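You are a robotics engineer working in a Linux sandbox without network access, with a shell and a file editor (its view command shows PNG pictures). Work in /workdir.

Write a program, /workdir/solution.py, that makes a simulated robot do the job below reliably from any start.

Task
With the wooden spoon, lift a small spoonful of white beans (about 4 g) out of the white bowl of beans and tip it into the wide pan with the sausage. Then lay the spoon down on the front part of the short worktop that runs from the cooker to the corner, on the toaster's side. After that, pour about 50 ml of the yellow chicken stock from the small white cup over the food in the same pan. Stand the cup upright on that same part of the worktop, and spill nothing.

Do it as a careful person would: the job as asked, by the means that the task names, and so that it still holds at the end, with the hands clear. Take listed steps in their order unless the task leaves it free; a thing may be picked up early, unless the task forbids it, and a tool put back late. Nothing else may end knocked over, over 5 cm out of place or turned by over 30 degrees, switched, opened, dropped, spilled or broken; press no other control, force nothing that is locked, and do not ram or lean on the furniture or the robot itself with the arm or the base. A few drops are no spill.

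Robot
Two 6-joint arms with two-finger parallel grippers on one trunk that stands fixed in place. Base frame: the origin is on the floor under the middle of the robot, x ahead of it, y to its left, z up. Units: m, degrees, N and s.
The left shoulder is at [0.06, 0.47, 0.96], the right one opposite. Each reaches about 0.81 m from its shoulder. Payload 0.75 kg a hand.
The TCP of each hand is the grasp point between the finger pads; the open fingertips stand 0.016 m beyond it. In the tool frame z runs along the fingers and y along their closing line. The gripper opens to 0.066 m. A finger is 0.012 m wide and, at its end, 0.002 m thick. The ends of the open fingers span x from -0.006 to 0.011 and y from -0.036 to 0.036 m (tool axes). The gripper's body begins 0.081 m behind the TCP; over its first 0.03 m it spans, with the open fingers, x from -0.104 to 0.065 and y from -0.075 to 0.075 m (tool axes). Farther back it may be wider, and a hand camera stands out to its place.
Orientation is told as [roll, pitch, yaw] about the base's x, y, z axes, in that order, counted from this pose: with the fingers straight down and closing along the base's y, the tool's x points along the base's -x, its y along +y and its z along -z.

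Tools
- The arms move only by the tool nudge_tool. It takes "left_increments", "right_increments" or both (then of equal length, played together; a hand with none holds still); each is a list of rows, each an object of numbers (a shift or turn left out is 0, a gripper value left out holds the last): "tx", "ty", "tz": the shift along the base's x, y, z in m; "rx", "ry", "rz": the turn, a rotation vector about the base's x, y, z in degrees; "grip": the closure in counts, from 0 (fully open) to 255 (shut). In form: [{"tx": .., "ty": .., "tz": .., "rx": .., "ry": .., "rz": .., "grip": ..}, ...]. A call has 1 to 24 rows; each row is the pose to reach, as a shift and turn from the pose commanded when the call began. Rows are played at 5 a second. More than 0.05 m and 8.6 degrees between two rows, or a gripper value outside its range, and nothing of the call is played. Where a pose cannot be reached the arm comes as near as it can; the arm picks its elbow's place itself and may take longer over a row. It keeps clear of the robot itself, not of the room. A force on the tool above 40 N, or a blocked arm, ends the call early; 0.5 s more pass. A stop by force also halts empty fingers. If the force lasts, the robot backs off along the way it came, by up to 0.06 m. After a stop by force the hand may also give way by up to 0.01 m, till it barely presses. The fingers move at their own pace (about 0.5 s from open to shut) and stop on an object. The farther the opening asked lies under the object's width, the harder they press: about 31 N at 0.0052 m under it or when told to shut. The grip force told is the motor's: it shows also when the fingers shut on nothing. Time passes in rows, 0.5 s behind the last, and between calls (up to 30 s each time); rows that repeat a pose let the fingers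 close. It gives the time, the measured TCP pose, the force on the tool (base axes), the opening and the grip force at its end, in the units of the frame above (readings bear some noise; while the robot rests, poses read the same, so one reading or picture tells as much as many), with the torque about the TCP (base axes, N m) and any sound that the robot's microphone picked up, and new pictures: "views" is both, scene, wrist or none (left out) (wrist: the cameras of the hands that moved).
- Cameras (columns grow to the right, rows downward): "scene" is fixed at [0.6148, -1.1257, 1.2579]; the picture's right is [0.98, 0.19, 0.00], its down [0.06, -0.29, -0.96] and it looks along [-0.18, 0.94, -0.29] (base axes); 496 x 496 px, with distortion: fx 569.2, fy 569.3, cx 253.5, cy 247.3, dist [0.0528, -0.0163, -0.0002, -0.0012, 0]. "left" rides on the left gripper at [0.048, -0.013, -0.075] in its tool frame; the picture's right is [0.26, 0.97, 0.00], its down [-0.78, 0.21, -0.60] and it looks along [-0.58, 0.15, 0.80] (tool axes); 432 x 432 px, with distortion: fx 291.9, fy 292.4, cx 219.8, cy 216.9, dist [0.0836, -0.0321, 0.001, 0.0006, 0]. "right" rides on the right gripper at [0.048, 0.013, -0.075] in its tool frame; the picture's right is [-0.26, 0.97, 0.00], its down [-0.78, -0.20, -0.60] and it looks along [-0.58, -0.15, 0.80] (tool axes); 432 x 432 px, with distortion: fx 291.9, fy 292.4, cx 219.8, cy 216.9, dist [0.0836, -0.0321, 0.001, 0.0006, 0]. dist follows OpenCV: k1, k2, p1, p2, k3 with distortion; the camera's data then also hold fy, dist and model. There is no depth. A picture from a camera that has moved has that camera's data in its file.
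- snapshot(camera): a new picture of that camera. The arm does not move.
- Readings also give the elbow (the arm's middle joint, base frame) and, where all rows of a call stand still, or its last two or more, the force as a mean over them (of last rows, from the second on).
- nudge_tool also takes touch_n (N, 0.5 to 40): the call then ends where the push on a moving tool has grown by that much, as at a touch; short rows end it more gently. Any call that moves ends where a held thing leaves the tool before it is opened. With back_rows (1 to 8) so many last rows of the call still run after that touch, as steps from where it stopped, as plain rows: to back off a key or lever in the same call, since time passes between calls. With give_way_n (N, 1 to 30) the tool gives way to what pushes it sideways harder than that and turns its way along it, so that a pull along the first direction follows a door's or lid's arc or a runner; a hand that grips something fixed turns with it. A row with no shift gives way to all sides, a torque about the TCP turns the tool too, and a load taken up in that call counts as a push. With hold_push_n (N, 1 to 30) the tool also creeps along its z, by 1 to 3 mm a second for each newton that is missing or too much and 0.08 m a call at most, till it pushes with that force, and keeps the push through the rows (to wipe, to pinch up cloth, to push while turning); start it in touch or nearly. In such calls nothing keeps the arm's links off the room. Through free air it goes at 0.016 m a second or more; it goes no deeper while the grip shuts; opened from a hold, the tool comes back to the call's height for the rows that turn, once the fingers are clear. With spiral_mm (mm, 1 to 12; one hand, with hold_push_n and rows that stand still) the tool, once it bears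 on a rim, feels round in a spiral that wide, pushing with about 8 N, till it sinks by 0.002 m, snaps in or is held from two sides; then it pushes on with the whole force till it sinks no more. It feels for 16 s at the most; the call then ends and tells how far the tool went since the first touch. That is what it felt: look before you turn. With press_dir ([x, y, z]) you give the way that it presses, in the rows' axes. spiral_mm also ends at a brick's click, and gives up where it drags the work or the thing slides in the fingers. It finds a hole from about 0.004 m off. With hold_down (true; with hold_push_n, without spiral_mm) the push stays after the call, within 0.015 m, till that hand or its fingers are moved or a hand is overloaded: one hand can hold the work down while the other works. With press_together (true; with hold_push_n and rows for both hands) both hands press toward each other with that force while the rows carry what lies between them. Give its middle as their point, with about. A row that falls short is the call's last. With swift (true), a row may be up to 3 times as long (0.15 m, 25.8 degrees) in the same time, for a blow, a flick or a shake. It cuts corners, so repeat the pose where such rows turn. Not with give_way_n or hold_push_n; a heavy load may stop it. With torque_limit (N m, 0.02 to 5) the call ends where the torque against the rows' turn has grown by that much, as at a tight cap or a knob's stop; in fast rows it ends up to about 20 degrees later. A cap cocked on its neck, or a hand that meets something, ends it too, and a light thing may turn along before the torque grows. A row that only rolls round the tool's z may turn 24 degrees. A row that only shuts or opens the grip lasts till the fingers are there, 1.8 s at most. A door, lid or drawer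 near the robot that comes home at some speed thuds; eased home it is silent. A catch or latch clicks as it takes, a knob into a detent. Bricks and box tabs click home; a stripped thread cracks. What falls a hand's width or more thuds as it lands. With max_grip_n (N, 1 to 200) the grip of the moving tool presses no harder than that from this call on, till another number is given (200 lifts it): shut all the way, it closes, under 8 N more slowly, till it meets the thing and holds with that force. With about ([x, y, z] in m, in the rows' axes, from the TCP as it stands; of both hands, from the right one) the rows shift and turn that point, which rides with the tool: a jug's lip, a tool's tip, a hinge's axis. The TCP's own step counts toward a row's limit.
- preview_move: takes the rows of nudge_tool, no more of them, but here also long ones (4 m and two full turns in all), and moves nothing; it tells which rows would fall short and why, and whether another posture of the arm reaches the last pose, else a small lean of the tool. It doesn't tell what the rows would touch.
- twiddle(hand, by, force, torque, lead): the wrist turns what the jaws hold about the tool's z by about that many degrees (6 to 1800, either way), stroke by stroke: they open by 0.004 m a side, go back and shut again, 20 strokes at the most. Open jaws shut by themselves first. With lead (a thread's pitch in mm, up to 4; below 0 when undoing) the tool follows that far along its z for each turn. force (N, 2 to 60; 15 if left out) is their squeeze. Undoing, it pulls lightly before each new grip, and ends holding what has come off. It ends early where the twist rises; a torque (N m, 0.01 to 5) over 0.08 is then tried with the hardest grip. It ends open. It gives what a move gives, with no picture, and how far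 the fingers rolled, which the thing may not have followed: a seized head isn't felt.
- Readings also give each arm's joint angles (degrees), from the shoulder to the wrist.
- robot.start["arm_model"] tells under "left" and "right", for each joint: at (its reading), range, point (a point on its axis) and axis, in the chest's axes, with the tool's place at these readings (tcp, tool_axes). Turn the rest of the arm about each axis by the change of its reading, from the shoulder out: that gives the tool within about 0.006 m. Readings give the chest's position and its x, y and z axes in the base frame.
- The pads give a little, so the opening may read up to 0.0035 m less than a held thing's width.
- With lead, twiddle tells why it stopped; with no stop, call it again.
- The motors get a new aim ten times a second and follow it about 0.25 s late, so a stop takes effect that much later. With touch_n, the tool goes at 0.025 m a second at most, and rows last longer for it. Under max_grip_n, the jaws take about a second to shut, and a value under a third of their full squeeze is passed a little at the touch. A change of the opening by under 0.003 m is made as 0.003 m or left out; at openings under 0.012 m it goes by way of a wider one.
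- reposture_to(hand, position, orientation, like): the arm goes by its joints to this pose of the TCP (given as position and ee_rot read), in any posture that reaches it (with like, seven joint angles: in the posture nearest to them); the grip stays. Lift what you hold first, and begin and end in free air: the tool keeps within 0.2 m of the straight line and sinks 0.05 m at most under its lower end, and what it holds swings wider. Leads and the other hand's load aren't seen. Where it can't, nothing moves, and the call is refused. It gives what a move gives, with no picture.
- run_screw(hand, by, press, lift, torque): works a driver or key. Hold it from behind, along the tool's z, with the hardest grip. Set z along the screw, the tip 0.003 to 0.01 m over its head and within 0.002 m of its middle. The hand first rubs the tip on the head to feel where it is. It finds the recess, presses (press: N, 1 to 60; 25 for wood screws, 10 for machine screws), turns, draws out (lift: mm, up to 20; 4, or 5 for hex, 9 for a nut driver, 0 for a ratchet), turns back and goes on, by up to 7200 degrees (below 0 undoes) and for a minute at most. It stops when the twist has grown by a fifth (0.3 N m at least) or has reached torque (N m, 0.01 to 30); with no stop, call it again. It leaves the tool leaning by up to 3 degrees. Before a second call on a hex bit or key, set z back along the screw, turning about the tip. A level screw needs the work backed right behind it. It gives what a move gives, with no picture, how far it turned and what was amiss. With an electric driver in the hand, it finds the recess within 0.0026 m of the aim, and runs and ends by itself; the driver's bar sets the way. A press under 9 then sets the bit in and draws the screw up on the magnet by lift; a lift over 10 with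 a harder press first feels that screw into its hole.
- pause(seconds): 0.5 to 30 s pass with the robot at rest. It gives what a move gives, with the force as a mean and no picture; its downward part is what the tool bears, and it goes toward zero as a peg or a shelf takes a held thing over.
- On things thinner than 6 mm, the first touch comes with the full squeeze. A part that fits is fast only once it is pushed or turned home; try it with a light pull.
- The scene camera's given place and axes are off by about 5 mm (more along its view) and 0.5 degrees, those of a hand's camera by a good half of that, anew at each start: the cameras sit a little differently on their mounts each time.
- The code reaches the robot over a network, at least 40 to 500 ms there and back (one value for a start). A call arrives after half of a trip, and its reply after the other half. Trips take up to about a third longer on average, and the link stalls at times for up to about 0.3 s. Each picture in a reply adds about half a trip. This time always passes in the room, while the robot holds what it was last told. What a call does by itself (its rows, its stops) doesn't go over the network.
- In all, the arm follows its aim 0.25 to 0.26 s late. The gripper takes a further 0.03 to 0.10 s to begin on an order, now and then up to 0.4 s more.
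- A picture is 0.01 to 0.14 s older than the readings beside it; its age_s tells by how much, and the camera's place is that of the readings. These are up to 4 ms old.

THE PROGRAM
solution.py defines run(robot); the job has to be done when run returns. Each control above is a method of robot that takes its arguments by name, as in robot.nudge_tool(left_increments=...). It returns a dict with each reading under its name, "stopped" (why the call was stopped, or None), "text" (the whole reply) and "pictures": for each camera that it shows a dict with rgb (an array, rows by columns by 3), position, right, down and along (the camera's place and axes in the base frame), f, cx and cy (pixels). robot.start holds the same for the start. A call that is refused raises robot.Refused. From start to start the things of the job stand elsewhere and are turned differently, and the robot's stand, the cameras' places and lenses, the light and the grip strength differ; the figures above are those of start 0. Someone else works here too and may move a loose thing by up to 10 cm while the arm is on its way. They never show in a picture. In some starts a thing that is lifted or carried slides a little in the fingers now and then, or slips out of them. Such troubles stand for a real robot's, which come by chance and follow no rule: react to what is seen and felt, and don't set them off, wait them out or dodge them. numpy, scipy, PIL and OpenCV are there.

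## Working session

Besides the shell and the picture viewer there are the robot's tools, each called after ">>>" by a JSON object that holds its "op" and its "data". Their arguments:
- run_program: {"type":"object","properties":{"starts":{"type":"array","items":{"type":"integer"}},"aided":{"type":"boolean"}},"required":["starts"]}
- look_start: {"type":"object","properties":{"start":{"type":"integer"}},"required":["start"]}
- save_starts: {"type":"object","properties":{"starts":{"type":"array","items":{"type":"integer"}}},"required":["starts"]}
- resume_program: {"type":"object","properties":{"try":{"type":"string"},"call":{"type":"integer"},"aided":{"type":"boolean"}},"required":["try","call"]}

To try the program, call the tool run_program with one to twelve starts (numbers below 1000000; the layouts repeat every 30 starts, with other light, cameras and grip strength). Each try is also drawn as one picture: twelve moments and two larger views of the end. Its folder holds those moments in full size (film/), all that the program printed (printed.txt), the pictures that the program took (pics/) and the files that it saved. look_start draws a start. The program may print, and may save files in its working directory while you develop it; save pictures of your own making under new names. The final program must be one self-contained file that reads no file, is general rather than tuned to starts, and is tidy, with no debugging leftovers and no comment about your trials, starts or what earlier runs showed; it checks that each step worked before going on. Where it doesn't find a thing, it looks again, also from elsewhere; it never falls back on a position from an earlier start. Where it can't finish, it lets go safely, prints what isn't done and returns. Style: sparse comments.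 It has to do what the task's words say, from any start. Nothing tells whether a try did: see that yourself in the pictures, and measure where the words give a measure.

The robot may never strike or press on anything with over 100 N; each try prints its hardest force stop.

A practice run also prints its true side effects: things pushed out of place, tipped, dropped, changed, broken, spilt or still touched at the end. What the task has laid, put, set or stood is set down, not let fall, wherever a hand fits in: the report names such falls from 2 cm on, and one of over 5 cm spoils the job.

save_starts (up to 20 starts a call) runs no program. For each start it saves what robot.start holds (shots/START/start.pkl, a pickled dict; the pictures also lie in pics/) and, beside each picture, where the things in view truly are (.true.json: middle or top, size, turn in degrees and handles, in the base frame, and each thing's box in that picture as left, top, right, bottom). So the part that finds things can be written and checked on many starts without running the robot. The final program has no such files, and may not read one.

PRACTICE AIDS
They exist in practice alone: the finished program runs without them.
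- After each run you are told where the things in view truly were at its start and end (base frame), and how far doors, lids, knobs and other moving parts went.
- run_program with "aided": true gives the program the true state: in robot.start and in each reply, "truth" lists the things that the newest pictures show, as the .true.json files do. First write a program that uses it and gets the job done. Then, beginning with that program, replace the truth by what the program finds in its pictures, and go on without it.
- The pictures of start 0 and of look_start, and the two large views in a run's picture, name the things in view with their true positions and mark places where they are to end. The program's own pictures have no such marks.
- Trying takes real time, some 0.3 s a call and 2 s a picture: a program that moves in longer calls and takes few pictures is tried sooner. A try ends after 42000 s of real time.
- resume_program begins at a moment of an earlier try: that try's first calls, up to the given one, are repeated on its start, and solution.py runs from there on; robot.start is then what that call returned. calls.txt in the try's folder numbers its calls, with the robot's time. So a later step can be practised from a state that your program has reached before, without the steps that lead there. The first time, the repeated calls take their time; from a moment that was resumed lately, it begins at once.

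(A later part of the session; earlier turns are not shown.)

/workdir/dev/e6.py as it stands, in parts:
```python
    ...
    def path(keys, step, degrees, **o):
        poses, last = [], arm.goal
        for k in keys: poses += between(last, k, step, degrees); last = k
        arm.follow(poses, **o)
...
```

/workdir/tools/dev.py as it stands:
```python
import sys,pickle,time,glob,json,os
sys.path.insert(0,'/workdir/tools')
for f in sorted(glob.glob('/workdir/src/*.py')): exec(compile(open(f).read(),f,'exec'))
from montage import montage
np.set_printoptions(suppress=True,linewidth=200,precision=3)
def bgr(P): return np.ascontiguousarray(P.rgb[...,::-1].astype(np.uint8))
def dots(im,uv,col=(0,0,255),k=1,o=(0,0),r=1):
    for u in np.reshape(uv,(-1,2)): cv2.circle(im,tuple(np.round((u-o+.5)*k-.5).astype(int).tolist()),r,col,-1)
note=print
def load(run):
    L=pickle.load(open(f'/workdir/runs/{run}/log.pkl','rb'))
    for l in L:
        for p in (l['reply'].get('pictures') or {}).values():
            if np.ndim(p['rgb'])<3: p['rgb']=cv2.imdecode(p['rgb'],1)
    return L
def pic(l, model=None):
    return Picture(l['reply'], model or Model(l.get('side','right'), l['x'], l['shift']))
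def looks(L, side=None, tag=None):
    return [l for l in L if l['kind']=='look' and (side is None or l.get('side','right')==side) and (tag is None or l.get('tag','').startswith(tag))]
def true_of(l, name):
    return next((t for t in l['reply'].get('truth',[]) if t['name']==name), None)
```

>>> {"op": "run_program", "data": {"starts": [185,186,187,188,189,190,191,192,193,194,195,196]}}

```text
start 185: the program ran to its end; ended at 274 s after 173 calls; force stops 0; side effects: none; picture: runs/041_start185/film.png
truly, at the start (base frame, m): wooden spoon middle [0.352, -0.352, 0.92], turned 93.0 degrees; bean bowl middle [0.478, -0.511, 0.95], turned 2.0 degrees; saute pan middle [0.405, 0.054, 0.967], turned -154.0 degrees; short worktop top [0.47, -0.39, 0.914], turned -90.0 degrees; small white cup middle [0.439, -0.333, 0.95], turned -112.0 degrees; phone middle [0.375, 0.695, 0.918], turned -72.0 degrees; saucepan middle [0.626, 0.52, 0.992], turned 142.0 degrees; toaster cancel button middle [0.595, -0.468, 0.952], slid to -0.0 (shut 0.0, open 0.002)
truly, at the end (base frame, m): wooden spoon middle [0.36, -0.397, 0.92], turned 89.0 degrees; bean bowl middle [0.478, -0.511, 0.95], turned 2.0 degrees; saute pan middle [0.405, 0.054, 0.967], turned -154.0 degrees; short worktop top [0.47, -0.39, 0.914], turned -90.0 degrees; small white cup middle [0.468, -0.257, 0.95], turned -48.0 degrees; saucepan middle [0.626, 0.52, 0.992], turned 142.0 degrees; toaster cancel button middle [0.595, -0.468, 0.952], slid to -0.0 (shut 0.0, open 0.002)
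truly, parts that move: toaster cancel button slides from 0 (shut) to 2 (open) mm: -0 at the start, -0 to -0 on the way, -0 at the end; toaster browning dial turns from 0 (shut) to 250 (open) degrees: 100 at the start, 100 to 100 on the way, 100 at the end; gadget drawer slides from 0 (shut) to 380 (open) mm: 0 at the start, 0 to 0 on the way, 0 at the end; toaster lever slides from 0 (shut) to 76 (open) mm: -0 at the start, -0 to -0 on the way, -0 at the end; microwave time dial turns from 0 (shut) to 240 (open) degrees: 0 at the start, 0 to 0 on the way, 0 at the end; oven dial turns from 0 (shut) to 260 (open) degrees: 0 at the start, 0 to 0 on the way, 0 at the end; front right ring knob turns from 0 (shut) to 165 (open) degrees: 0 at the start, 0 to 0 on the way, 0 at the end; rear right ring knob turns from 0 (shut) to 165 (open) degrees: 0 at the start, 0 to 0 on the way, 0 at the end
4 beans and 50 ml of stock went into the pan.

start 186: the program ran to its end; ended at 329 s after 205 calls; force stops 0; side effects: none; picture: runs/041_start186/film.png
truly, at the start (base frame, m): wooden spoon middle [0.352, -0.352, 0.92], turned 93.0 degrees; bean bowl middle [0.478, -0.44, 0.95], turned -90.0 degrees; saute pan middle [0.485, 0.077, 0.967], turned 6.0 degrees; short worktop top [0.47, -0.39, 0.914], turned -90.0 degrees; small white cup middle [0.496, -0.229, 0.95], turned 102.0 degrees; phone middle [0.375, 0.695, 0.918], turned -72.0 degrees; toaster cancel button middle [0.595, -0.468, 0.952], slid to -0.0 (shut 0.0, open 0.002); saucepan middle [0.626, 0.52, 0.992], turned 142.0 degrees; toaster browning dial middle [0.583, -0.527, 0.952], turned to 100.0 degrees (shut 0.0, open 250.0)
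truly, at the end (base frame, m): wooden spoon middle [0.363, -0.302, 0.92], turned 89.0 degrees; bean bowl middle [0.478, -0.441, 0.95], turned -91.0 degrees; saute pan middle [0.485, 0.077, 0.967], turned 6.0 degrees; short worktop top [0.47, -0.39, 0.914], turned -90.0 degrees; small white cup middle [0.493, -0.257, 0.95], turned 75.0 degrees; phone middle [0.375, 0.695, 0.918], turned -72.0 degrees; toaster cancel button middle [0.595, -0.468, 0.952], slid to -0.0 (shut 0.0, open 0.002); saucepan middle [0.626, 0.52, 0.992], turned 142.0 degrees; toaster browning dial middle [0.583, -0.527, 0.952], turned to 100.0 degrees (shut 0.0, open 250.0)
truly, parts that move: toaster cancel button slides from 0 (shut) to 2 (open) mm: -0 at the start, -0 to -0 on the way, -0 at the end; toaster browning dial turns from 0 (shut) to 250 (open) degrees: 100 at the start, 100 to 100 on the way, 100 at the end; gadget drawer slides from 0 (shut) to 380 (open) mm: 0 at the start, 0 to 0 on the way, 0 at the end; toaster lever slides from 0 (shut) to 76 (open) mm: -0 at the start, -0 to -0 on the way, -0 at the end; microwave start button slides from 0 (shut) to 2 (open) mm: -0 at the start, -0 to -0 on the way, -0 at the end; microwave stop button slides from 0 (shut) to 2 (open) mm: -0 at the start, -0 to -0 on the way, -0 at the end; microwave time dial turns from 0 (shut) to 240 (open) degrees: 0 at the start, 0 to 0 on the way, 0 at the end; oven door turns from 0 (shut) to 88 (open) degrees: 0 at the start, 0 to 0 on the way, 0 at the end
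4 beans and 47 ml of stock went into the pan.

start 187: the program ran to its end; ended at 239 s after 176 calls; force stops 0; side effects: none; picture: runs/041_start187/film.png
truly, at the start (base frame, m): wooden spoon middle [0.336, -0.402, 0.92], turned 96.0 degrees; bean bowl middle [0.48, -0.483, 0.95], turned 100.0 degrees; saute pan middle [0.405, 0.054, 0.967], turned -154.0 degrees; short worktop top [0.47, -0.39, 0.914], turned -90.0 degrees; small white cup middle [0.503, -0.285, 0.95], turned -152.0 degrees; phone middle [0.375, 0.695, 0.918], turned -72.0 degrees; hob light button middle [0.549, 0.525, 1.49], slid to -0.0 (shut 0.0, open 0.002); toaster cancel button middle [0.595, -0.468, 0.952], slid to -0.0 (shut 0.0, open 0.002); saucepan middle [0.626, 0.52, 0.992], turned 142.0 degrees; toaster browning dial middle [0.583, -0.527, 0.952], turned to 100.0 degrees (shut 0.0, open 250.0)
truly, at the end (base frame, m): wooden spoon middle [0.36, -0.365, 0.92], turned 90.0 degrees; bean bowl middle [0.494, -0.486, 0.95], turned 105.0 degrees; saute pan middle [0.405, 0.054, 0.967], turned -154.0 degrees; short worktop top [0.47, -0.39, 0.914], turned -90.0 degrees; small white cup middle [0.47, -0.256, 0.95], turned -155.0 degrees; phone middle [0.375, 0.695, 0.918], turned -72.0 degrees; hob light button middle [0.549, 0.525, 1.49], slid to -0.0 (shut 0.0, open 0.002); saucepan middle [0.626, 0.52, 0.992], turned 142.0 degrees
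truly, parts that move: hob light button slides from 0 (shut) to 2 (open) mm: -0 at the start, -0 to -0 on the way, -0 at the end; toaster cancel button slides from 0 (shut) to 2 (open) mm: -0 at the start, -0 to -0 on the way, -0 at the end; toaster browning dial turns from 0 (shut) to 250 (open) degrees: 100 at the start, 100 to 100 on the way, 100 at the end; gadget drawer slides from 0 (shut) to 380 (open) mm: 0 at the start, 0 to 0 on the way, 0 at the end; toaster lever slides from 0 (shut) to 76 (open) mm: -0 at the start, -0 to -0 on the way, -0 at the end; microwave start button slides from 0 (shut) to 2 (open) mm: -0 at the start, -0 to -0 on the way, -0 at the end; microwave stop button slides from 0 (shut) to 2 (open) mm: -0 at the start, -0 to -0 on the way, -0 at the end; microwave time dial turns from 0 (shut) to 240 (open) degrees: 0 at the start, 0 to 0 on the way, 0 at the end
4 beans and 50 ml of stock went into the pan.

start 188: the program ran to its end; ended at 205 s after 138 calls; force stops 0; side effects: none; picture: runs/041_start188/film.png
truly, at the start (base frame, m): wooden spoon middle [0.352, -0.402, 0.92], turned 93.0 degrees; bean bowl middle [0.475, -0.406, 0.95], turned 87.0 degrees; saute pan middle [0.367, 0.063, 0.967], turned -180.0 degrees; short worktop top [0.47, -0.44, 0.914], turned -90.0 degrees; small white cup middle [0.451, -0.25, 0.95], turned -115.0 degrees; phone middle [0.375, 0.645, 0.918], turned -72.0 degrees; saucepan middle [0.626, 0.47, 0.992], turned 142.0 degrees
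truly, at the end (base frame, m): wooden spoon middle [0.358, -0.592, 0.92], turned 90.0 degrees; bean bowl middle [0.475, -0.406, 0.95], turned 87.0 degrees; saute pan middle [0.367, 0.063, 0.967], turned -180.0 degrees; short worktop top [0.47, -0.44, 0.914], turned -90.0 degrees; small white cup middle [0.447, -0.263, 0.95], turned -116.0 degrees; phone middle [0.375, 0.645, 0.918], turned -72.0 degrees; saucepan middle [0.626, 0.47, 0.992], turned 142.0 degrees
truly, parts that move: toaster cancel button slides from 0 (shut) to 2 (open) mm: -0 at the start, -0 to -0 on the way, -0 at the end; toaster browning dial turns from 0 (shut) to 250 (open) degrees: 100 at the start, 100 to 100 on the way, 100 at the end; gadget drawer slides from 0 (shut) to 380 (open) mm: 0 at the start, 0 to 0 on the way, 0 at the end; toaster lever slides from 0 (shut) to 76 (open) mm: -0 at the start, -0 to -0 on the way, -0 at the end; oven dial turns from 0 (shut) to 260 (open) degrees: 0 at the start, 0 to 0 on the way, 0 at the end; rear right ring knob turns from 0 (shut) to 165 (open) degrees: 0 at the start, 0 to 0 on the way, 0 at the end; front right ring knob turns from 0 (shut) to 165 (open) degrees: 0 at the start, 0 to 0 on the way, 0 at the end; oven light button slides from 0 (shut) to 2 (open) mm: -0 at the start, -0 to -0 on the way, -0 at the end
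4 beans and 54 ml of stock went into the pan.

start 189: the program ran to its end; ended at 306 s after 176 calls; force stops 0; side effects: none; picture: runs/041_start189/film.png
truly, at the start (base frame, m): wooden spoon middle [0.349, -0.423, 0.92], turned 89.0 degrees; bean bowl middle [0.479, -0.458, 0.95], turned -5.0 degrees; saute pan middle [0.405, 0.054, 0.967], turned -154.0 degrees; short worktop top [0.47, -0.39, 0.914], turned -90.0 degrees; small white cup middle [0.448, -0.324, 0.95], turned -21.0 degrees; phone middle [0.375, 0.695, 0.918], turned -72.0 degrees; toaster cancel button middle [0.595, -0.468, 0.952], slid to -0.0 (shut 0.0, open 0.002); saucepan middle [0.626, 0.52, 0.992], turned 142.0 degrees; toaster browning dial middle [0.583, -0.527, 0.952], turned to 100.0 degrees (shut 0.0, open 250.0)
truly, at the end (base frame, m): wooden spoon middle [0.362, -0.334, 0.92], turned 90.0 degrees; bean bowl middle [0.479, -0.458, 0.95], turned -5.0 degrees; saute pan middle [0.405, 0.054, 0.967], turned -154.0 degrees; short worktop top [0.47, -0.39, 0.914], turned -90.0 degrees; small white cup middle [0.469, -0.255, 0.95], turned -4.0 degrees; phone middle [0.375, 0.695, 0.918], turned -72.0 degrees; saucepan middle [0.626, 0.52, 0.992], turned 142.0 degrees; toaster cancel button middle [0.595, -0.468, 0.952], slid to -0.0 (shut 0.0, open 0.002)
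truly, parts that move: toaster cancel button slides from 0 (shut) to 2 (open) mm: -0 at the start, -0 to -0 on the way, -0 at the end; toaster browning dial turns from 0 (shut) to 250 (open) degrees: 100 at the start, 100 to 100 on the way, 100 at the end; gadget drawer slides from 0 (shut) to 380 (open) mm: 0 at the start, 0 to 0 on the way, 0 at the end; toaster lever slides from 0 (shut) to 76 (open) mm: -0 at the start, -0 to -0 on the way, -0 at the end; microwave start button slides from 0 (shut) to 2 (open) mm: -0 at the start, -0 to -0 on the way, -0 at the end; microwave stop button slides from 0 (shut) to 2 (open) mm: -0 at the start, -0 to -0 on the way, -0 at the end; microwave time dial turns from 0 (shut) to 240 (open) degrees: 0 at the start, 0 to 0 on the way, 0 at the end; oven dial turns from 0 (shut) to 260 (open) degrees: 0 at the start, 0 to 0 on the way, 0 at the end
4 beans and 50 ml of stock went into the pan.

start 190: the program ran to its end; ended at 307 s after 198 calls; force stops 0; side effects: none; picture: runs/041_start190/film.png
truly, at the start (base frame, m): wooden spoon middle [0.452, -0.352, 0.92], turned 93.0 degrees; bean bowl middle [0.578, -0.44, 0.95], turned -90.0 degrees; saute pan middle [0.431, 0.054, 0.967], turned -178.0 degrees; short worktop top [0.57, -0.39, 0.914], turned -90.0 degrees; small white cup middle [0.596, -0.179, 0.95], turned 78.0 degrees; phone middle [0.475, 0.695, 0.918], turned -72.0 degrees
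truly, at the end (base frame, m): wooden spoon middle [0.458, -0.321, 0.92], turned 90.0 degrees; bean bowl middle [0.579, -0.442, 0.95], turned -93.0 degrees; saute pan middle [0.431, 0.054, 0.967], turned -178.0 degrees; short worktop top [0.57, -0.39, 0.914], turned -90.0 degrees; small white cup middle [0.483, -0.559, 0.95], turned 45.0 degrees; phone middle [0.475, 0.695, 0.918], turned -72.0 degrees
truly, parts that move: toaster cancel button slides from 0 (shut) to 2 (open) mm: -0 at the start, -0 to -0 on the way, -0 at the end; toaster browning dial turns from 0 (shut) to 250 (open) degrees: 100 at the start, 100 to 100 on the way, 100 at the end; gadget drawer slides from 0 (shut) to 380 (open) mm: 0 at the start, 0 to 0 on the way, 0 at the end; toaster lever slides from 0 (shut) to 76 (open) mm: -0 at the start, -0 to -0 on the way, -0 at the end; rear right ring knob turns from 0 (shut) to 165 (open) degrees: 0 at the start, 0 to 0 on the way, 0 at the end; oven dial turns from 0 (shut) to 260 (open) degrees: 0 at the start, 0 to 0 on the way, 0 at the end; front right ring knob turns from 0 (shut) to 165 (open) degrees: 0 at the start, 0 to 0 on the way, 0 at the end
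4 beans and 48 ml of stock went into the pan.

start 191: the program ran to its end; ended at 416 s after 241 calls; force stops 0; side effects: none; picture: runs/041_start191/film.png
truly, at the start (base frame, m): wooden spoon middle [0.352, -0.352, 0.92], turned 93.0 degrees; bean bowl middle [0.478, -0.44, 0.95], turned -90.0 degrees; saute pan middle [0.339, 0.108, 0.967], turned -178.0 degrees; short worktop top [0.47, -0.39, 0.914], turned -90.0 degrees; small white cup middle [0.453, -0.183, 0.95], turned 115.0 degrees; phone middle [0.375, 0.695, 0.918], turned -72.0 degrees; toaster cancel button middle [0.595, -0.468, 0.952], slid to -0.0 (shut 0.0, open 0.002); saucepan middle [0.626, 0.52, 0.992], turned 142.0 degrees; toaster browning dial middle [0.583, -0.527, 0.952], turned to 100.0 degrees (shut 0.0, open 250.0)
truly, at the end (base frame, m): wooden spoon middle [0.359, -0.478, 0.92], turned 88.0 degrees; bean bowl middle [0.479, -0.442, 0.95], turned -93.0 degrees; saute pan middle [0.339, 0.108, 0.967], turned -178.0 degrees; short worktop top [0.47, -0.39, 0.914], turned -90.0 degrees; small white cup middle [0.471, -0.255, 0.95], turned 105.0 degrees; toaster cancel button middle [0.595, -0.468, 0.952], slid to -0.0 (shut 0.0, open 0.002); saucepan middle [0.626, 0.52, 0.992], turned 142.0 degrees; toaster browning dial middle [0.583, -0.527, 0.952], turned to 100.0 degrees (shut 0.0, open 250.0)
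truly, parts that move: toaster cancel button slides from 0 (shut) to 2 (open) mm: -0 at the start, -0 to -0 on the way, -0 at the end; toaster browning dial turns from 0 (shut) to 250 (open) degrees: 100 at the start, 100 to 100 on the way, 100 at the end; gadget drawer slides from 0 (shut) to 380 (open) mm: 0 at the start, 0 to 0 on the way, 0 at the end; toaster lever slides from 0 (shut) to 76 (open) mm: -0 at the start, -0 to -0 on the way, -0 at the end; microwave time dial turns from 0 (shut) to 240 (open) degrees: 0 at the start, 0 to 0 on the way, 0 at the end; oven dial turns from 0 (shut) to 260 (open) degrees: 0 at the start, 0 to 0 on the way, 0 at the end; rear right ring knob turns from 0 (shut) to 165 (open) degrees: 0 at the start, 0 to 0 on the way, 0 at the end; front right ring knob turns from 0 (shut) to 165 (open) degrees: 0 at the start, 0 to 0 on the way, 0 at the end
4 beans and 49 ml of stock went into the pan.

start 192: the program ran to its end; ended at 677 s after 354 calls; force stops 0; side effects: none; picture: runs/041_start192/film.png
truly, at the start (base frame, m): wooden spoon middle [0.352, -0.352, 0.92], turned 93.0 degrees; bean bowl middle [0.484, -0.482, 0.95], turned 175.0 degrees; saute pan middle [0.405, 0.054, 0.967], turned -154.0 degrees; short worktop top [0.47, -0.39, 0.914], turned -90.0 degrees; small white cup middle [0.503, -0.286, 0.95], turned 58.0 degrees; phone middle [0.375, 0.695, 0.918], turned -72.0 degrees; saucepan middle [0.626, 0.52, 0.992], turned 142.0 degrees; toaster cancel button middle [0.595, -0.468, 0.952], slid to -0.0 (shut 0.0, open 0.002); toaster browning dial middle [0.583, -0.527, 0.952], turned to 100.0 degrees (shut 0.0, open 250.0)
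truly, at the end (base frame, m): wooden spoon middle [0.36, -0.363, 0.92], turned 92.0 degrees; bean bowl middle [0.484, -0.483, 0.95], turned 173.0 degrees; saute pan middle [0.405, 0.054, 0.967], turned -154.0 degrees; short worktop top [0.47, -0.39, 0.914], turned -90.0 degrees; small white cup middle [0.466, -0.258, 0.95], turned 31.0 degrees; saucepan middle [0.626, 0.52, 0.992], turned 142.0 degrees; toaster cancel button middle [0.595, -0.468, 0.952], slid to -0.0 (shut 0.0, open 0.002); toaster browning dial middle [0.583, -0.527, 0.952], turned to 100.0 degrees (shut 0.0, open 250.0)
truly, parts that move: toaster cancel button slides from 0 (shut) to 2 (open) mm: -0 at the start, -0 to -0 on the way, -0 at the end; toaster browning dial turns from 0 (shut) to 250 (open) degrees: 100 at the start, 100 to 100 on the way, 100 at the end; gadget drawer slides from 0 (shut) to 380 (open) mm: 0 at the start, 0 to 0 on the way, 0 at the end; toaster lever slides from 0 (shut) to 76 (open) mm: -0 at the start, -0 to -0 on the way, -0 at the end; microwave start button slides from 0 (shut) to 2 (open) mm: -0 at the start, -0 to -0 on the way, -0 at the end; microwave time dial turns from 0 (shut) to 240 (open) degrees: 0 at the start, 0 to 0 on the way, 0 at the end; oven dial turns from 0 (shut) to 260 (open) degrees: 0 at the start, 0 to 0 on the way, 0 at the end; rear right ring knob turns from 0 (shut) to 165 (open) degrees: 0 at the start, 0 to 0 on the way, 0 at the end
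4 beans and 51 ml of stock went into the pan.

start 193: the program ran to its end; ended at 1543 s after 818 calls; force stops 0; side effects: spilled 15 ml or g; something was spilt; picture: runs/041_start193/film.png
truly, at the start (base frame, m): wooden spoon middle [0.352, -0.352, 0.92], turned 93.0 degrees; bean bowl middle [0.491, -0.474, 0.95], turned 93.0 degrees; saute pan middle [0.404, 0.054, 0.967], turned -154.0 degrees; short worktop top [0.47, -0.39, 0.914], turned -90.0 degrees; small white cup middle [0.513, -0.301, 0.95], turned -1.0 degrees; phone middle [0.375, 0.695, 0.918], turned -72.0 degrees; saucepan middle [0.626, 0.52, 0.992], turned 142.0 degrees; toaster browning dial middle [0.584, -0.527, 0.952], turned to 100.0 degrees (shut 0.0, open 250.0)
truly, at the end (base frame, m): wooden spoon middle [0.362, -0.349, 0.92], turned 90.0 degrees; bean bowl middle [0.495, -0.476, 0.95], turned 84.0 degrees; saute pan middle [0.404, 0.054, 0.967], turned -154.0 degrees; short worktop top [0.47, -0.39, 0.914], turned -90.0 degrees; small white cup middle [0.468, -0.253, 0.95], turned -45.0 degrees; saucepan middle [0.626, 0.52, 0.992], turned 142.0 degrees
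truly, parts that move: toaster browning dial turns from 0 (shut) to 250 (open) degrees: 100 at the start, 100 to 100 on the way, 100 at the end; toaster lever slides from 0 (shut) to 76 (open) mm: -0 at the start, -0 to -0 on the way, -0 at the end; gadget drawer slides from 0 (shut) to 380 (open) mm: 0 at the start, 0 to 0 on the way, 0 at the end; toaster cancel button slides from 0 (shut) to 2 (open) mm: -0 at the start, -0 to -0 on the way, -0 at the end; microwave time dial turns from 0 (shut) to 240 (open) degrees: 0 at the start, 0 to 0 on the way, 0 at the end; oven dial turns from 0 (shut) to 260 (open) degrees: 0 at the start, 0 to 0 on the way, 0 at the end; rear right ring knob turns from 0 (shut) to 165 (open) degrees: 0 at the start, 0 to 0 on the way, 0 at the end; front right ring knob turns from 0 (shut) to 165 (open) degrees: 0 at the start, 0 to 0 on the way, 0 at the end
3 beans and 48 ml of stock went into the pan.

start 194: the program ran to its end; ended at 697 s after 354 calls; force stops 0; side effects: none; picture: runs/041_start194/film.png
truly, at the start (base frame, m): wooden spoon middle [0.352, -0.402, 0.92], turned 93.0 degrees; bean bowl middle [0.473, -0.486, 0.95], turned -89.0 degrees; saute pan middle [0.404, 0.004, 0.967], turned -154.0 degrees; small white cup middle [0.497, -0.352, 0.95], turned -61.0 degrees; phone middle [0.375, 0.645, 0.918], turned -72.0 degrees; toaster cancel button middle [0.595, -0.518, 0.952], slid to -0.0 (shut 0.0, open 0.002); saucepan middle [0.626, 0.47, 0.992], turned 142.0 degrees; toaster browning dial middle [0.583, -0.577, 0.952], turned to 100.0 degrees (shut 0.0, open 250.0); salt pig middle [0.651, -0.299, 0.973], turned -108.0 degrees
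truly, at the end (base frame, m): wooden spoon middle [0.359, -0.533, 0.92], turned 90.0 degrees; bean bowl middle [0.474, -0.487, 0.95], turned -91.0 degrees; saute pan middle [0.404, 0.004, 0.967], turned -154.0 degrees; small white cup middle [0.467, -0.303, 0.95], turned -43.0 degrees; phone middle [0.375, 0.645, 0.918], turned -72.0 degrees; toaster cancel button middle [0.595, -0.518, 0.952], slid to -0.0 (shut 0.0, open 0.002); saucepan middle [0.626, 0.47, 0.992], turned 142.0 degrees; toaster browning dial middle [0.583, -0.577, 0.952], turned to 100.0 degrees (shut 0.0, open 250.0)
truly, parts that move: toaster cancel button slides from 0 (shut) to 2 (open) mm: -0 at the start, -0 to -0 on the way, -0 at the end; toaster browning dial turns from 0 (shut) to 250 (open) degrees: 100 at the start, 100 to 100 on the way, 100 at the end; gadget drawer slides from 0 (shut) to 380 (open) mm: 0 at the start, 0 to 0 on the way, 0 at the end; toaster lever slides from 0 (shut) to 76 (open) mm: -0 at the start, -0 to -0 on the way, -0 at the end; microwave time dial turns from 0 (shut) to 240 (open) degrees: 0 at the start, 0 to 0 on the way, 0 at the end; oven dial turns from 0 (shut) to 260 (open) degrees: 0 at the start, 0 to 0 on the way, 0 at the end; rear right ring knob turns from 0 (shut) to 165 (open) degrees: 0 at the start, 0 to 0 on the way, 0 at the end; front right ring knob turns from 0 (shut) to 165 (open) degrees: 0 at the start, 0 to 0 on the way, 0 at the end
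4 beans and 52 ml of stock went into the pan.

start 195: the program ran to its end; ended at 321 s after 177 calls; force stops 0; side effects: none; picture: runs/041_start195/film.png
truly, at the start (base frame, m): wooden spoon middle [0.35, -0.377, 0.92], turned -86.0 degrees; bean bowl middle [0.49, -0.455, 0.95], turned 90.0 degrees; saute pan middle [0.479, 0.027, 0.967], turned -176.0 degrees; short worktop top [0.47, -0.39, 0.914], turned -90.0 degrees; small white cup middle [0.463, -0.288, 0.95], turned -135.0 degrees; phone middle [0.375, 0.695, 0.918], turned -72.0 degrees; toaster cancel button middle [0.595, -0.468, 0.952], slid to -0.0 (shut 0.0, open 0.002); saucepan middle [0.626, 0.52, 0.992], turned 142.0 degrees; toaster browning dial middle [0.583, -0.527, 0.952], turned to 100.0 degrees (shut 0.0, open 250.0)
truly, at the end (base frame, m): wooden spoon middle [0.362, -0.545, 0.92], turned 90.0 degrees; bean bowl middle [0.49, -0.455, 0.95], turned 90.0 degrees; saute pan middle [0.479, 0.027, 0.967], turned -176.0 degrees; short worktop top [0.47, -0.39, 0.914], turned -90.0 degrees; small white cup middle [0.469, -0.256, 0.95], turned -128.0 degrees; phone middle [0.375, 0.695, 0.918], turned -72.0 degrees; toaster cancel button middle [0.595, -0.468, 0.952], slid to -0.0 (shut 0.0, open 0.002); saucepan middle [0.626, 0.52, 0.992], turned 142.0 degrees; toaster browning dial middle [0.583, -0.527, 0.952], turned to 100.0 degrees (shut 0.0, open 250.0)
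truly, parts that move: toaster cancel button slides from 0 (shut) to 2 (open) mm: -0 at the start, -0 to -0 on the way, -0 at the end; toaster browning dial turns from 0 (shut) to 250 (open) degrees: 100 at the start, 100 to 100 on the way, 100 at the end; gadget drawer slides from 0 (shut) to 380 (open) mm: 0 at the start, 0 to 0 on the way, 0 at the end; toaster lever slides from 0 (shut) to 76 (open) mm: -0 at the start, -0 to -0 on the way, -0 at the end; oven dial turns from 0 (shut) to 260 (open) degrees: 0 at the start, 0 to 0 on the way, 0 at the end; rear right ring knob turns from 0 (shut) to 165 (open) degrees: 0 at the start, 0 to 0 on the way, 0 at the end; front right ring knob turns from 0 (shut) to 165 (open) degrees: 0 at the start, 0 to 0 on the way, 0 at the end; oven light button slides from 0 (shut) to 2 (open) mm: -0 at the start, -0 to -0 on the way, -0 at the end
4 beans and 53 ml of stock went into the pan.

start 196: the program ran to its end; ended at 456 s after 237 calls; force stops 0; side effects: none; picture: runs/041_start196/film.png
truly, at the start (base frame, m): wooden spoon middle [0.402, -0.352, 0.92], turned 93.0 degrees; bean bowl middle [0.544, -0.417, 0.95], turned -88.0 degrees; saute pan middle [0.455, 0.054, 0.967], turned -154.0 degrees; short worktop top [0.52, -0.39, 0.914], turned -90.0 degrees; small white cup middle [0.559, -0.294, 0.95], turned 2.0 degrees; phone middle [0.425, 0.695, 0.918], turned -72.0 degrees; hob light button middle [0.599, 0.525, 1.49], slid to -0.0 (shut 0.0, open 0.002)
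truly, at the end (base frame, m): wooden spoon middle [0.405, -0.514, 0.92], turned 89.0 degrees; bean bowl middle [0.544, -0.417, 0.95], turned -88.0 degrees; saute pan middle [0.455, 0.054, 0.967], turned -154.0 degrees; small white cup middle [0.517, -0.257, 0.95], turned 25.0 degrees; hob light button middle [0.599, 0.525, 1.49], slid to -0.0 (shut 0.0, open 0.002)
truly, parts that move: hob light button slides from 0 (shut) to 2 (open) mm: -0 at the start, -0 to -0 on the way, -0 at the end; toaster browning dial turns from 0 (shut) to 250 (open) degrees: 100 at the start, 100 to 100 on the way, 100 at the end; gadget drawer slides from 0 (shut) to 380 (open) mm: 0 at the start, 0 to 0 on the way, 0 at the end; toaster lever slides from 0 (shut) to 76 (open) mm: -0 at the start, -0 to -0 on the way, -0 at the end; toaster cancel button slides from 0 (shut) to 2 (open) mm: -0 at the start, -0 to -0 on the way, -0 at the end; microwave time dial turns from 0 (shut) to 240 (open) degrees: 0 at the start, 0 to 0 on the way, 0 at the end; rear right ring knob turns from 0 (shut) to 165 (open) degrees: 0 at the start, 0 to 0 on the way, 0 at the end; oven dial turns from 0 (shut) to 260 (open) degrees: 0 at the start, 0 to 0 on the way, 0 at the end
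4 beans and 51 ml of stock went into the pan.
```

View /workdir/runs/041_start193/film.png

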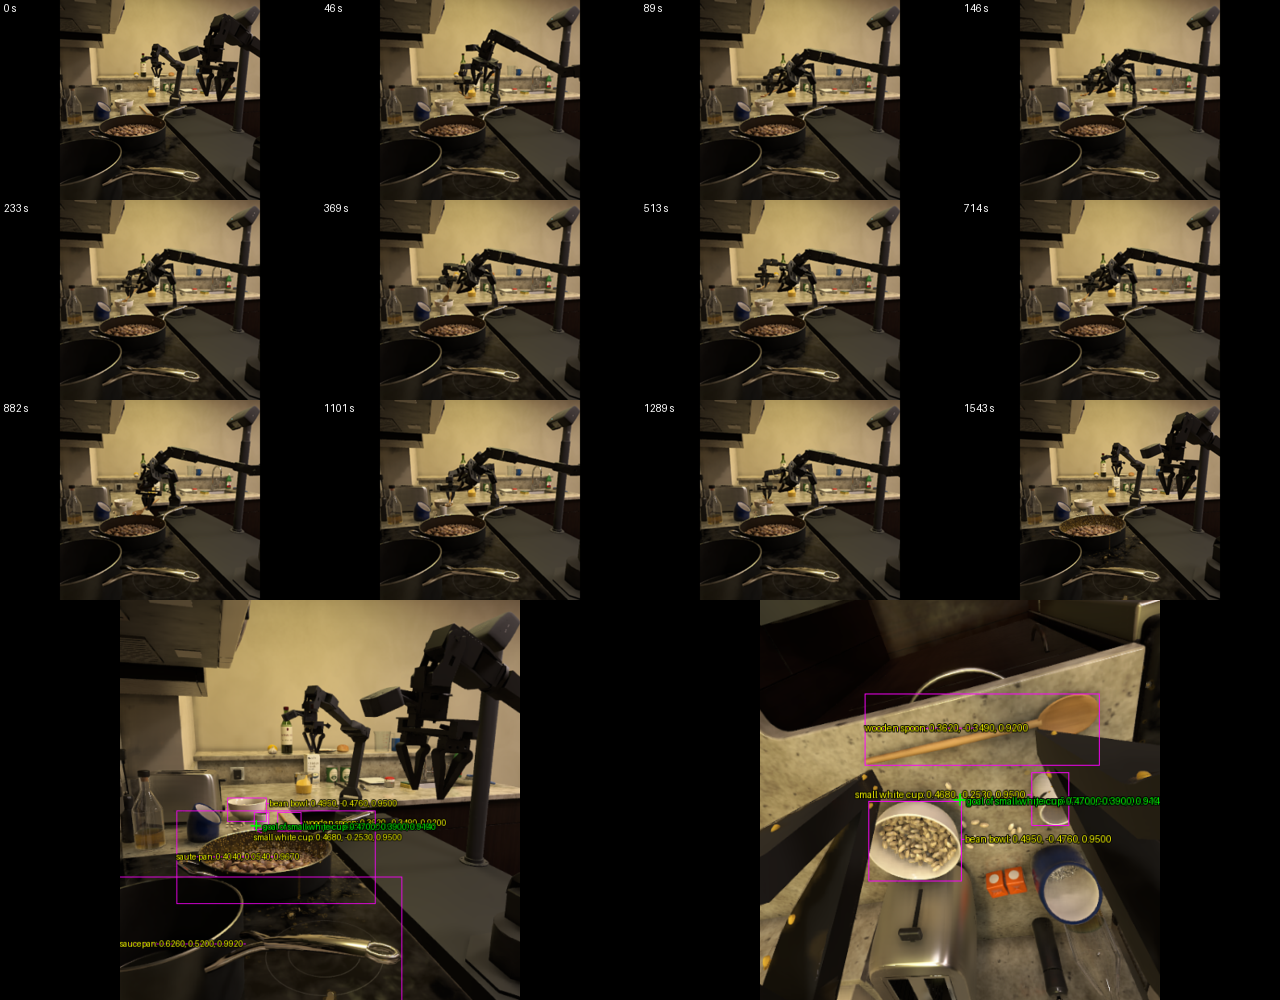

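```bash
cd /workdir; cat tools/replay.py; cat tools/dishes.py; cat tools/dishrows.py; cat tools/callpics.py; ls runs/041_start193/pics | wc -l; cat src/22_held.py src/23_count.py
```

```text
exec(open('/workdir/tools/dev.py').read())
from layouts import things
note=lambda *a:None
MOUNT=np.array([0.05,0.0127,-0.0726]),spin([-25.69,-33.35,100.8])
def fake(f,width=0.0659):
    j=json.load(open(f[:-3]+'json')); j['rgb']=cv2.imread(f)[...,::-1].copy()
    R=Rotation.from_matrix(np.array([j['right'],j['down'],j['along']]).T).as_matrix()@MOUNT[1].T; p=np.array(j['position'])-R@MOUNT[0]
    return {'pictures':{'right':j},'right_position':p,'right_ee_rot':Rotation.from_matrix(R@DOWN.T).as_euler('xyz',degrees=True),'right_width':width}
def rights(run): return sorted(glob.glob(f'/workdir/runs/{run}/pics/*_right.png'),key=lambda f:int(os.path.basename(f).split('_')[0]))
def one(run):
    cv2.setNumThreads(1); m=Model('right'); P=[Picture(fake(f),m) for f in rights(run)[:8]]; t=P[0].tint()
    m,n=calibrate_joints(P,t,calibrate_fingers(P,m)); return run,(m.x,m.camera_shift,t)
CAL='/workdir/sets/cal.pkl'; cal=pickle.load(open(CAL,'rb')) if os.path.exists(CAL) else {}
def model(run): return Model('right',*cal[run][:2])
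def world(run):
    s=int(run.split('start')[1])%30; T=things(s); p=T['saute pan']; c=np.array(p['centre']); d=unit((np.array(p['handles'][0])-c)*[1,1,0])
    ph=T['phone']['centre'] if 'phone' in T else [T['short worktop']['top'][0]-0.095,T['short worktop']['top'][1]+1.085]
    return dict(pan=c-d*0.111,front=ph[0]-0.075,side=ph[1]-0.83,T=T)
if __name__=='__main__':
    import multiprocessing as mp
    todo=[os.path.basename(r) for a in sys.argv[1:] for r in sorted(glob.glob(f'/workdir/runs/{a}*')) if os.path.basename(r) not in cal]
    with mp.Pool(2) as pool: cal.update(pool.map(one,todo,1))
    pickle.dump(cal,open(CAL,'wb'))
exec(open('/workdir/tools/dev.py').read())
note=lambda *a:None
class Shot(Picture):
    def __init__(s,f):
        s.lens=j=json.load(open(f[:-3]+'json')); s.rgb=cv2.imread(f)[...,::-1].astype(np.float32)
        s.eye=np.array(j['position']); s.axes=Rotation.from_matrix(np.array([j['right'],j['down'],j['along']]).T).as_matrix()
if __name__=='__main__':
    path='/workdir/sets/dishes.pkl'; D=pickle.load(open(path,'rb')) if os.path.exists(path) else {}
    for run in [r for a in sys.argv[1:] for r in sorted(glob.glob(f'/workdir/runs/{a}*'))]:
        for f in sorted(glob.glob(run+'/pics/*_left.png'))[1:]:
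            key=os.path.basename(run).replace('_start','/')+'/'+os.path.basename(f)[:3]
            P=Shot(f)
            if P.lens['down'][2]>0.2 or key in D: continue
            head=P.on_plane([[215,180]],1.04)[0]
            D[key]=find_dish(P,head,turn(Z,radial(head)))
    pickle.dump(D,open(path,'wb')); print(len(D),sum(d is None for d in D.values()))
__name__='x'
exec(open('/workdir/tools/dishes.py').read())
D=pickle.load(open('/workdir/sets/dishes.pkl','rb')); rows={}
for k,d in D.items():
    if k.startswith(sys.argv[1]):
        if d is None: im=np.zeros((110,80,3),np.uint8)
        else:
            im=cv2.resize(np.clip(np.rot90(d)[...,::-1]*230/np.percentile(d,99.5),0,255).astype(np.uint8),(80,110),interpolation=cv2.INTER_AREA).copy()
            cv2.putText(im,f'{count_beans(d):.1f}',(2,106),0,0.45,(0,255,255),1); cv2.putText(im,k[4:],(0,10),0,0.35,(0,255,0),1)
        rows.setdefault(k[:7],[]).append(im)
n=max(map(len,rows.values()))
cv2.imwrite('/workdir/view/a.png',np.vstack([np.hstack(r+[0*r[0]]*(n-len(r))) for r in rows.values()]))
import glob,json,os,sys
r=f'/workdir/runs/{sys.argv[1]}/'; a,b=int(sys.argv[2]),int(sys.argv[3])
num=lambda f:int(os.path.basename(f).split('_')[0])
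fs=[f for f in sorted(glob.glob(r+'pics/*.png'),key=num) if num(f)]; k=0; t0=0; last=0; out=[]
for l in open(r+'calls.txt'):
    n,t,_,what=l.split()[:4]; t=float(t)
    if what=='snapshot': last=num(fs[k]); s=f'\n#{n} pic{last}'+os.path.basename(fs[k])[3:5]; k+=1
    else: s=f'{t-t0:.1f}'
    t0=t
    if a<=last<=b: out.append(s)
print(*out)
438


# ---------------------------------------------------------------- the spoon in the hand

PAD = 0.004
HANDLE_SHAPE = (-0.29, -0.23, -0.17, -0.12, -0.08, -0.04), (0.005, 0.0056, 0.006, 0.0055, 0.005, 0.0046)


def head_rim(t):
    """Points on the rim of the spoon's head, in the spoon's frame."""
    return np.stack([HEAD_LENGTH / 2 * np.cos(t), HEAD_WIDTH / 2 * np.sin(t) * (1 + 0.115 * np.cos(t)), 0 * t + 0.0035], -1)


def seat_depth(opening):
    """The fingers close in toward their tips, so the opening tells how deep the handle lies."""
    return 0.010 - (0.0092 - opening) / 0.26


def seat_pose(seat):
    """The spoon's pose in the tool frame, from its lever, its place on the pads, and its lean, yaw and roll."""
    seat = np.asarray(seat, float)
    R = DOWN @ Rotation.from_euler('YZX', seat[..., 3:], degrees=True).as_matrix()
    return np.stack([0 * seat[..., 0] + PAD, seat[..., 1], seat[..., 2]], -1) + R[..., 0] * seat[..., :1], R


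def held_outline(picture, seats):
    """For each seat: pixels on the spoon's edge, pixels just ahead of them, and which the fingers leave in view."""
    origin, R = seat_pose(seats)
    eye = np.einsum('ni,nij->nj', picture.to_tool(picture.eye) - origin, R)
    along = np.linspace(0.06, -0.06, 40) - seats[:, :1]
    side = unit(np.cross(eye, X))[:, None] * np.interp(along, *HANDLE_SHAPE)[..., None]
    t = np.radians(np.linspace(-150, 150, 50))
    axis, rims = along[..., None] * X, [np.broadcast_to(head_rim(t + d), (len(seats), 50, 3)) for d in (0, 0.01)]
    on = np.concatenate([axis + side, axis - side, rims[0]], 1)
    ahead = np.concatenate([axis + side - 1e-4 * X, axis - side + 1e-4 * X, rims[1]], 1)
    on, ahead = (np.einsum('nij,nkj->nki', R, points) + origin[:, None] for points in (on, ahead))
    eye = picture.to_tool(picture.eye)
    past = eye + (on - eye) * ((eye[0] - 0.021) / np.maximum(eye[0] - on[..., :1], 1e-3))
    gap = picture.width / 2 + 0.092 * (0.016 - past[..., 2])
    seen = (on[..., 0] > 0.016) | ((on[..., 0] < -0.014) & (past[..., 1] < gap - 0.0008) & (on[..., 1] < 0.002))
    return picture.project(picture.from_tool(on)), picture.project(picture.from_tool(ahead)), seen


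def fit_seat(picture, tint, guess):
    """How the spoon sits in the fingers, and the share of its outline that was seen."""
    r, g, _ = np.moveaxis(cv2.GaussianBlur(picture.rgb, (0, 0), 0.8), 2, 0)
    image = (r - np.exp(tint[0]) * g) / (cv2.GaussianBlur(g, (0, 0), 6) + 25)
    seat = np.r_[guess[0], -0.0005, seat_depth(picture.width) - 0.002, 20, 0, guess[5]]
    for reach, spans, counts in ((4, (0, 0, 0.004, 30, 0, 0), (1, 1, 3, 41, 1, 1)),
                                 (2, (0, 0.0006, 0.002, 2.5, 0.3, 14), (1, 3, 3, 7, 3, 5))):
        seats = lattice(seat, spans, counts)
        on, ahead, seen = held_outline(picture, seats)
        score = (np.clip(contrast(image, on, ahead, reach), -0.1, 0.12) * seen).sum(1)
        seat = seats[(score - 0.01 * np.abs(seats - guess)[:, [3, 5]].sum(1)).argmax()]
    seen = held_outline(picture, seat[None])[2][0]
    seat, good = fit_outline(image, lambda v: [part[0, seen] for part in held_outline(picture, v[None])[:2]], seat,
                             np.array([0.001, 0.0003, 0.002, 3, 0.3, 2]), (4, 3), 0.012)
    fit_seat.parts = [(good[m[seen]].sum(), m[seen].sum()) for m in ((np.arange(130) < 80) & (np.arange(130) % 40 > 20), np.arange(130) >= 80)]  #D
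    return seat, good.mean()


DISH = Grid(-0.044, 0.044, -0.032, 0.032, 0.0005)
BEAN_AREA, OVERLAP = 1.15e-4, 0.035


def find_dish(picture, head, axes):
    """The spoon's head as seen from straight above, or None."""
    r, _, b = np.moveaxis(cv2.GaussianBlur(picture.rgb, (0, 0), 0.8), 2, 0)
    image = (r - b) / np.percentile(r - b, 99)
    t = np.radians(np.linspace(-160, 160, 60))

    def outline(v):
        return [picture.project(v[..., None, :3] + head_rim(t + d) @ axes.T @ turn(Z, -v.flat[3])) for d in (0, 0.01)]

    def fit(yaw):
        places = lattice(np.r_[head, yaw], (0.06, 0.06, 0.025, 0), (41, 41, 4, 1))
        on, ahead = outline(places)
        inside = cv2.remap(image, (0.7 * on + 0.3 * on.mean(1, keepdims=True)).astype(np.float32), None, cv2.INTER_LINEAR)
        place = places[(np.clip(contrast(image, on, ahead, 3), -0.1, 0.3) + 0.2 * inside).sum(1).argmax()]
        place, good = fit_outline(image, outline, place, np.array([0.004, 0.004, 0.01, 4]), (6, 4, 3), 0.03)
        return place, good.mean()

    place, seen = max(map(fit, (0, -10, 10)), key=lambda found: found[1])
    note('dish', np.round(place - np.r_[head, 0], 3), seen)  #D
    if seen < 0.55:
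        return None
    return picture.sample(picture.rgb, place[:3] + DISH.points(0.0035) @ (turn(Z, place[3]) @ axes).T)


def count_beans(dish):
    """The number of beans on the spoon's head, reckoned both by their bright middles and by their area."""
    x, y = np.moveaxis(DISH.xy / [HEAD_LENGTH / 2, HEAD_WIDTH / 2], 2, 0)
    out = np.hypot(x, y / (1 + 0.115 * x))
    r, _, b = np.moveaxis(cv2.GaussianBlur(dish, (0, 0), 1.5) + 6, 2, 0)
    pale = np.log(b / r)
    pale -= np.percentile(pale[out < 0.9], 30)
    beans = grow(shrink((pale > 0.25) & (b > 1.1 * np.percentile(b[out < 0.9], 30)) & (out < 1.0) & (x > -0.8), 7), 7)
    bumps = (cv2.GaussianBlur(np.log(b), (0, 0), 4) - cv2.GaussianBlur(np.log(b), (0, 0), 9) > 0.24) & (out < 0.92)
    beans = np.any([np.zeros_like(beans)] + [blob for blob in blobs(beans, 160) if bumps[blob].any()], 0)
    relief = b * beans / np.percentile(b[beans], 90) if beans.any() else 0 * b
    relief = cv2.GaussianBlur(relief, (0, 0), 5) - cv2.GaussianBlur(relief, (0, 0), 9)
    middles = (relief >= cv2.dilate(relief, cv2.getStructuringElement(cv2.MORPH_ELLIPSE, (19, 19)))) & (relief > 0.04) & beans
    note('beans', middles.sum(), round(beans.sum() * DISH.step ** 2 / BEAN_AREA, 1))  #D
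    count_beans.masks = beans, middles  #D
    return (1 + OVERLAP) * (middles.sum() + beans.sum() * DISH.step ** 2 / BEAN_AREA) / 2
```

```bash
cd /workdir && python3 - <<'E'
import glob,json,os
r='runs/041_start193/'
num=lambda f:int(os.path.basename(f).split('_')[0])
fs=[f for f in sorted(glob.glob(r+'pics/*.png'),key=num) if num(f)]; k=0; t0=0; out=[]; moves=[]
for l in open(r+'calls.txt'):
    n,t,_,what=l.split()[:4]; t=float(t)
    if what=='snapshot':
        f=fs[k]; k+=1; j=json.load(open(f[:-3]+'json'))
        left='left' in f
        out.append(f"[{len(moves)}]{num(f)}"+(f"L t={t:.0f}\n" if left else f"z{j['position'][2]*100-100:.0f}")); moves=[]
    else: moves.append(t-t0)
    t0=t
print(*out)
E
python3 tools/dishes.py 041
```

```text
[1]2z23 [1]4z17 [1]7z16 [1]9z20 [1]11z14 [1]14z17 [1]17z22 [1]20z21 [1]22L t=26
 [1]25z14 [1]27z14 [1]29z15 [1]32z15 [1]34z14 [1]36z11 [1]38z7 [1]40z2 [6]49z13 [1]51z17 [1]54z10 [7]63z8 [2]67z15 [4]73z6 [3]78z7 [3]85L t=100
 [2]89z15 [4]96z7 [3]101L t=133
 [2]105z14 [5]113z15 [3]118z4 [3]123z6 [2]127L t=185
 [3]132z13 [4]138z5 [10]150z7 [2]153z16 [3]158z6 [3]162z8 [2]166L t=254
 [2]170z14 [5]177z15 [4]182z6 [3]187z7 [2]190L t=306
 [2]194z14 [5]201z15 [3]205z6 [4]211z12 [1]213z5 [6]220z8 [2]224z16 [3]228z6 [3]232z6 [2]236L t=395
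 [2]239z14 [4]245z5 [10]256z8 [2]260z15 [4]265z6 [2]268z11 [4]274z3 [8]283z8 [2]286z15 [3]290z6 [3]295z8 [3]299L t=502
 [2]303z15 [4]308z8 [4]313L t=536
 [2]317z15 [4]322z6 [10]334z8 [2]337z15 [4]342z6 [3]346z6 [3]351L t=604
 [3]355z13 [4]360z3 [6]368z8 [2]371z15 [3]375z6 [3]379z8 [3]383L t=670
 [2]387z15 [5]393z15 [4]398z5 [4]404z11 [0]405z11 [2]408z-2 [5]414z14 [1]416z14 [1]418z11 [1]420z7 [1]422z2 [4]427z12 [1]429z17 [1]431z10 [9]442z8 [2]445z15 [3]449z6 [3]453z8 [3]458L t=794
 [2]461z16 [0]462z16 [2]465z0 [5]471z14 [1]473z14 [1]475z11 [1]477z7 [1]479z2 [6]486z13 [1]488z17 [1]491z11 [10]502z8 [2]505z15 [4]510z5 [3]514z8 [2]518L t=882
 [2]521z16 [2]524z15 [4]529z5 [3]533z8 [2]536L t=925
 [2]540z15 [4]545z7 [7]553z8 [2]556z15 [3]560z6 [3]564z7 [3]569L t=989
 [2]572z14 [5]578z15 [3]582z5 [3]586z6 [2]590L t=1042
 [2]593z13 [4]598z5 [6]605z8 [2]608z15 [4]613z6 [3]617z6 [2]621L t=1107
 [2]624z13 [4]629z4 [7]637z8 [2]640z15 [4]645z6 [4]651z12 [0]652z12 [2]655z-2 [5]661z14 [1]663z14 [1]665z11 [1]667z7 [1]669z2 [4]674z12 [1]676z17 [1]678z10 [9]688z8 [2]691z15 [4]697z5 [3]701z8 [3]705L t=1245
 [2]708z16 [0]709z16 [2]712z0 [5]718z14 [1]720z14 [1]722z11 [1]724z7 [1]726z2 [4]731z13 [1]733z17 [1]735z10 [6]743z8 [2]746z16 [4]751z6 [3]755z8 [3]759L t=1329
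 [2]762z15 [5]768z15 [4]774z5 [3]778z6 [5]784z12 [1]786z5 [10]797z8 [2]800z16 [4]805z6 [3]809z8 [4]814L t=1432
 [1]817L t=1437
 [5]823L t=1454
 [0]824z9 [2]827z1 [6]834z14 [1]836z21 [1]838L t=1479
 [1]840z14 [1]842z14 [1]844z14 [2]847z4 [2]850z-7 [1]852z-6 [1]854z-5 [1]856z-3 [1]858z-0 [1]860z1 [1]862z3 [1]864L t=1509
 [0]865z3 [2]869z0 [2]872z3 [1]874z4 [1]876z-5 [4]881z14
455 1
```

```bash
cd /workdir && python3 tools/dishrows.py 041
```

```text
(no output)
```

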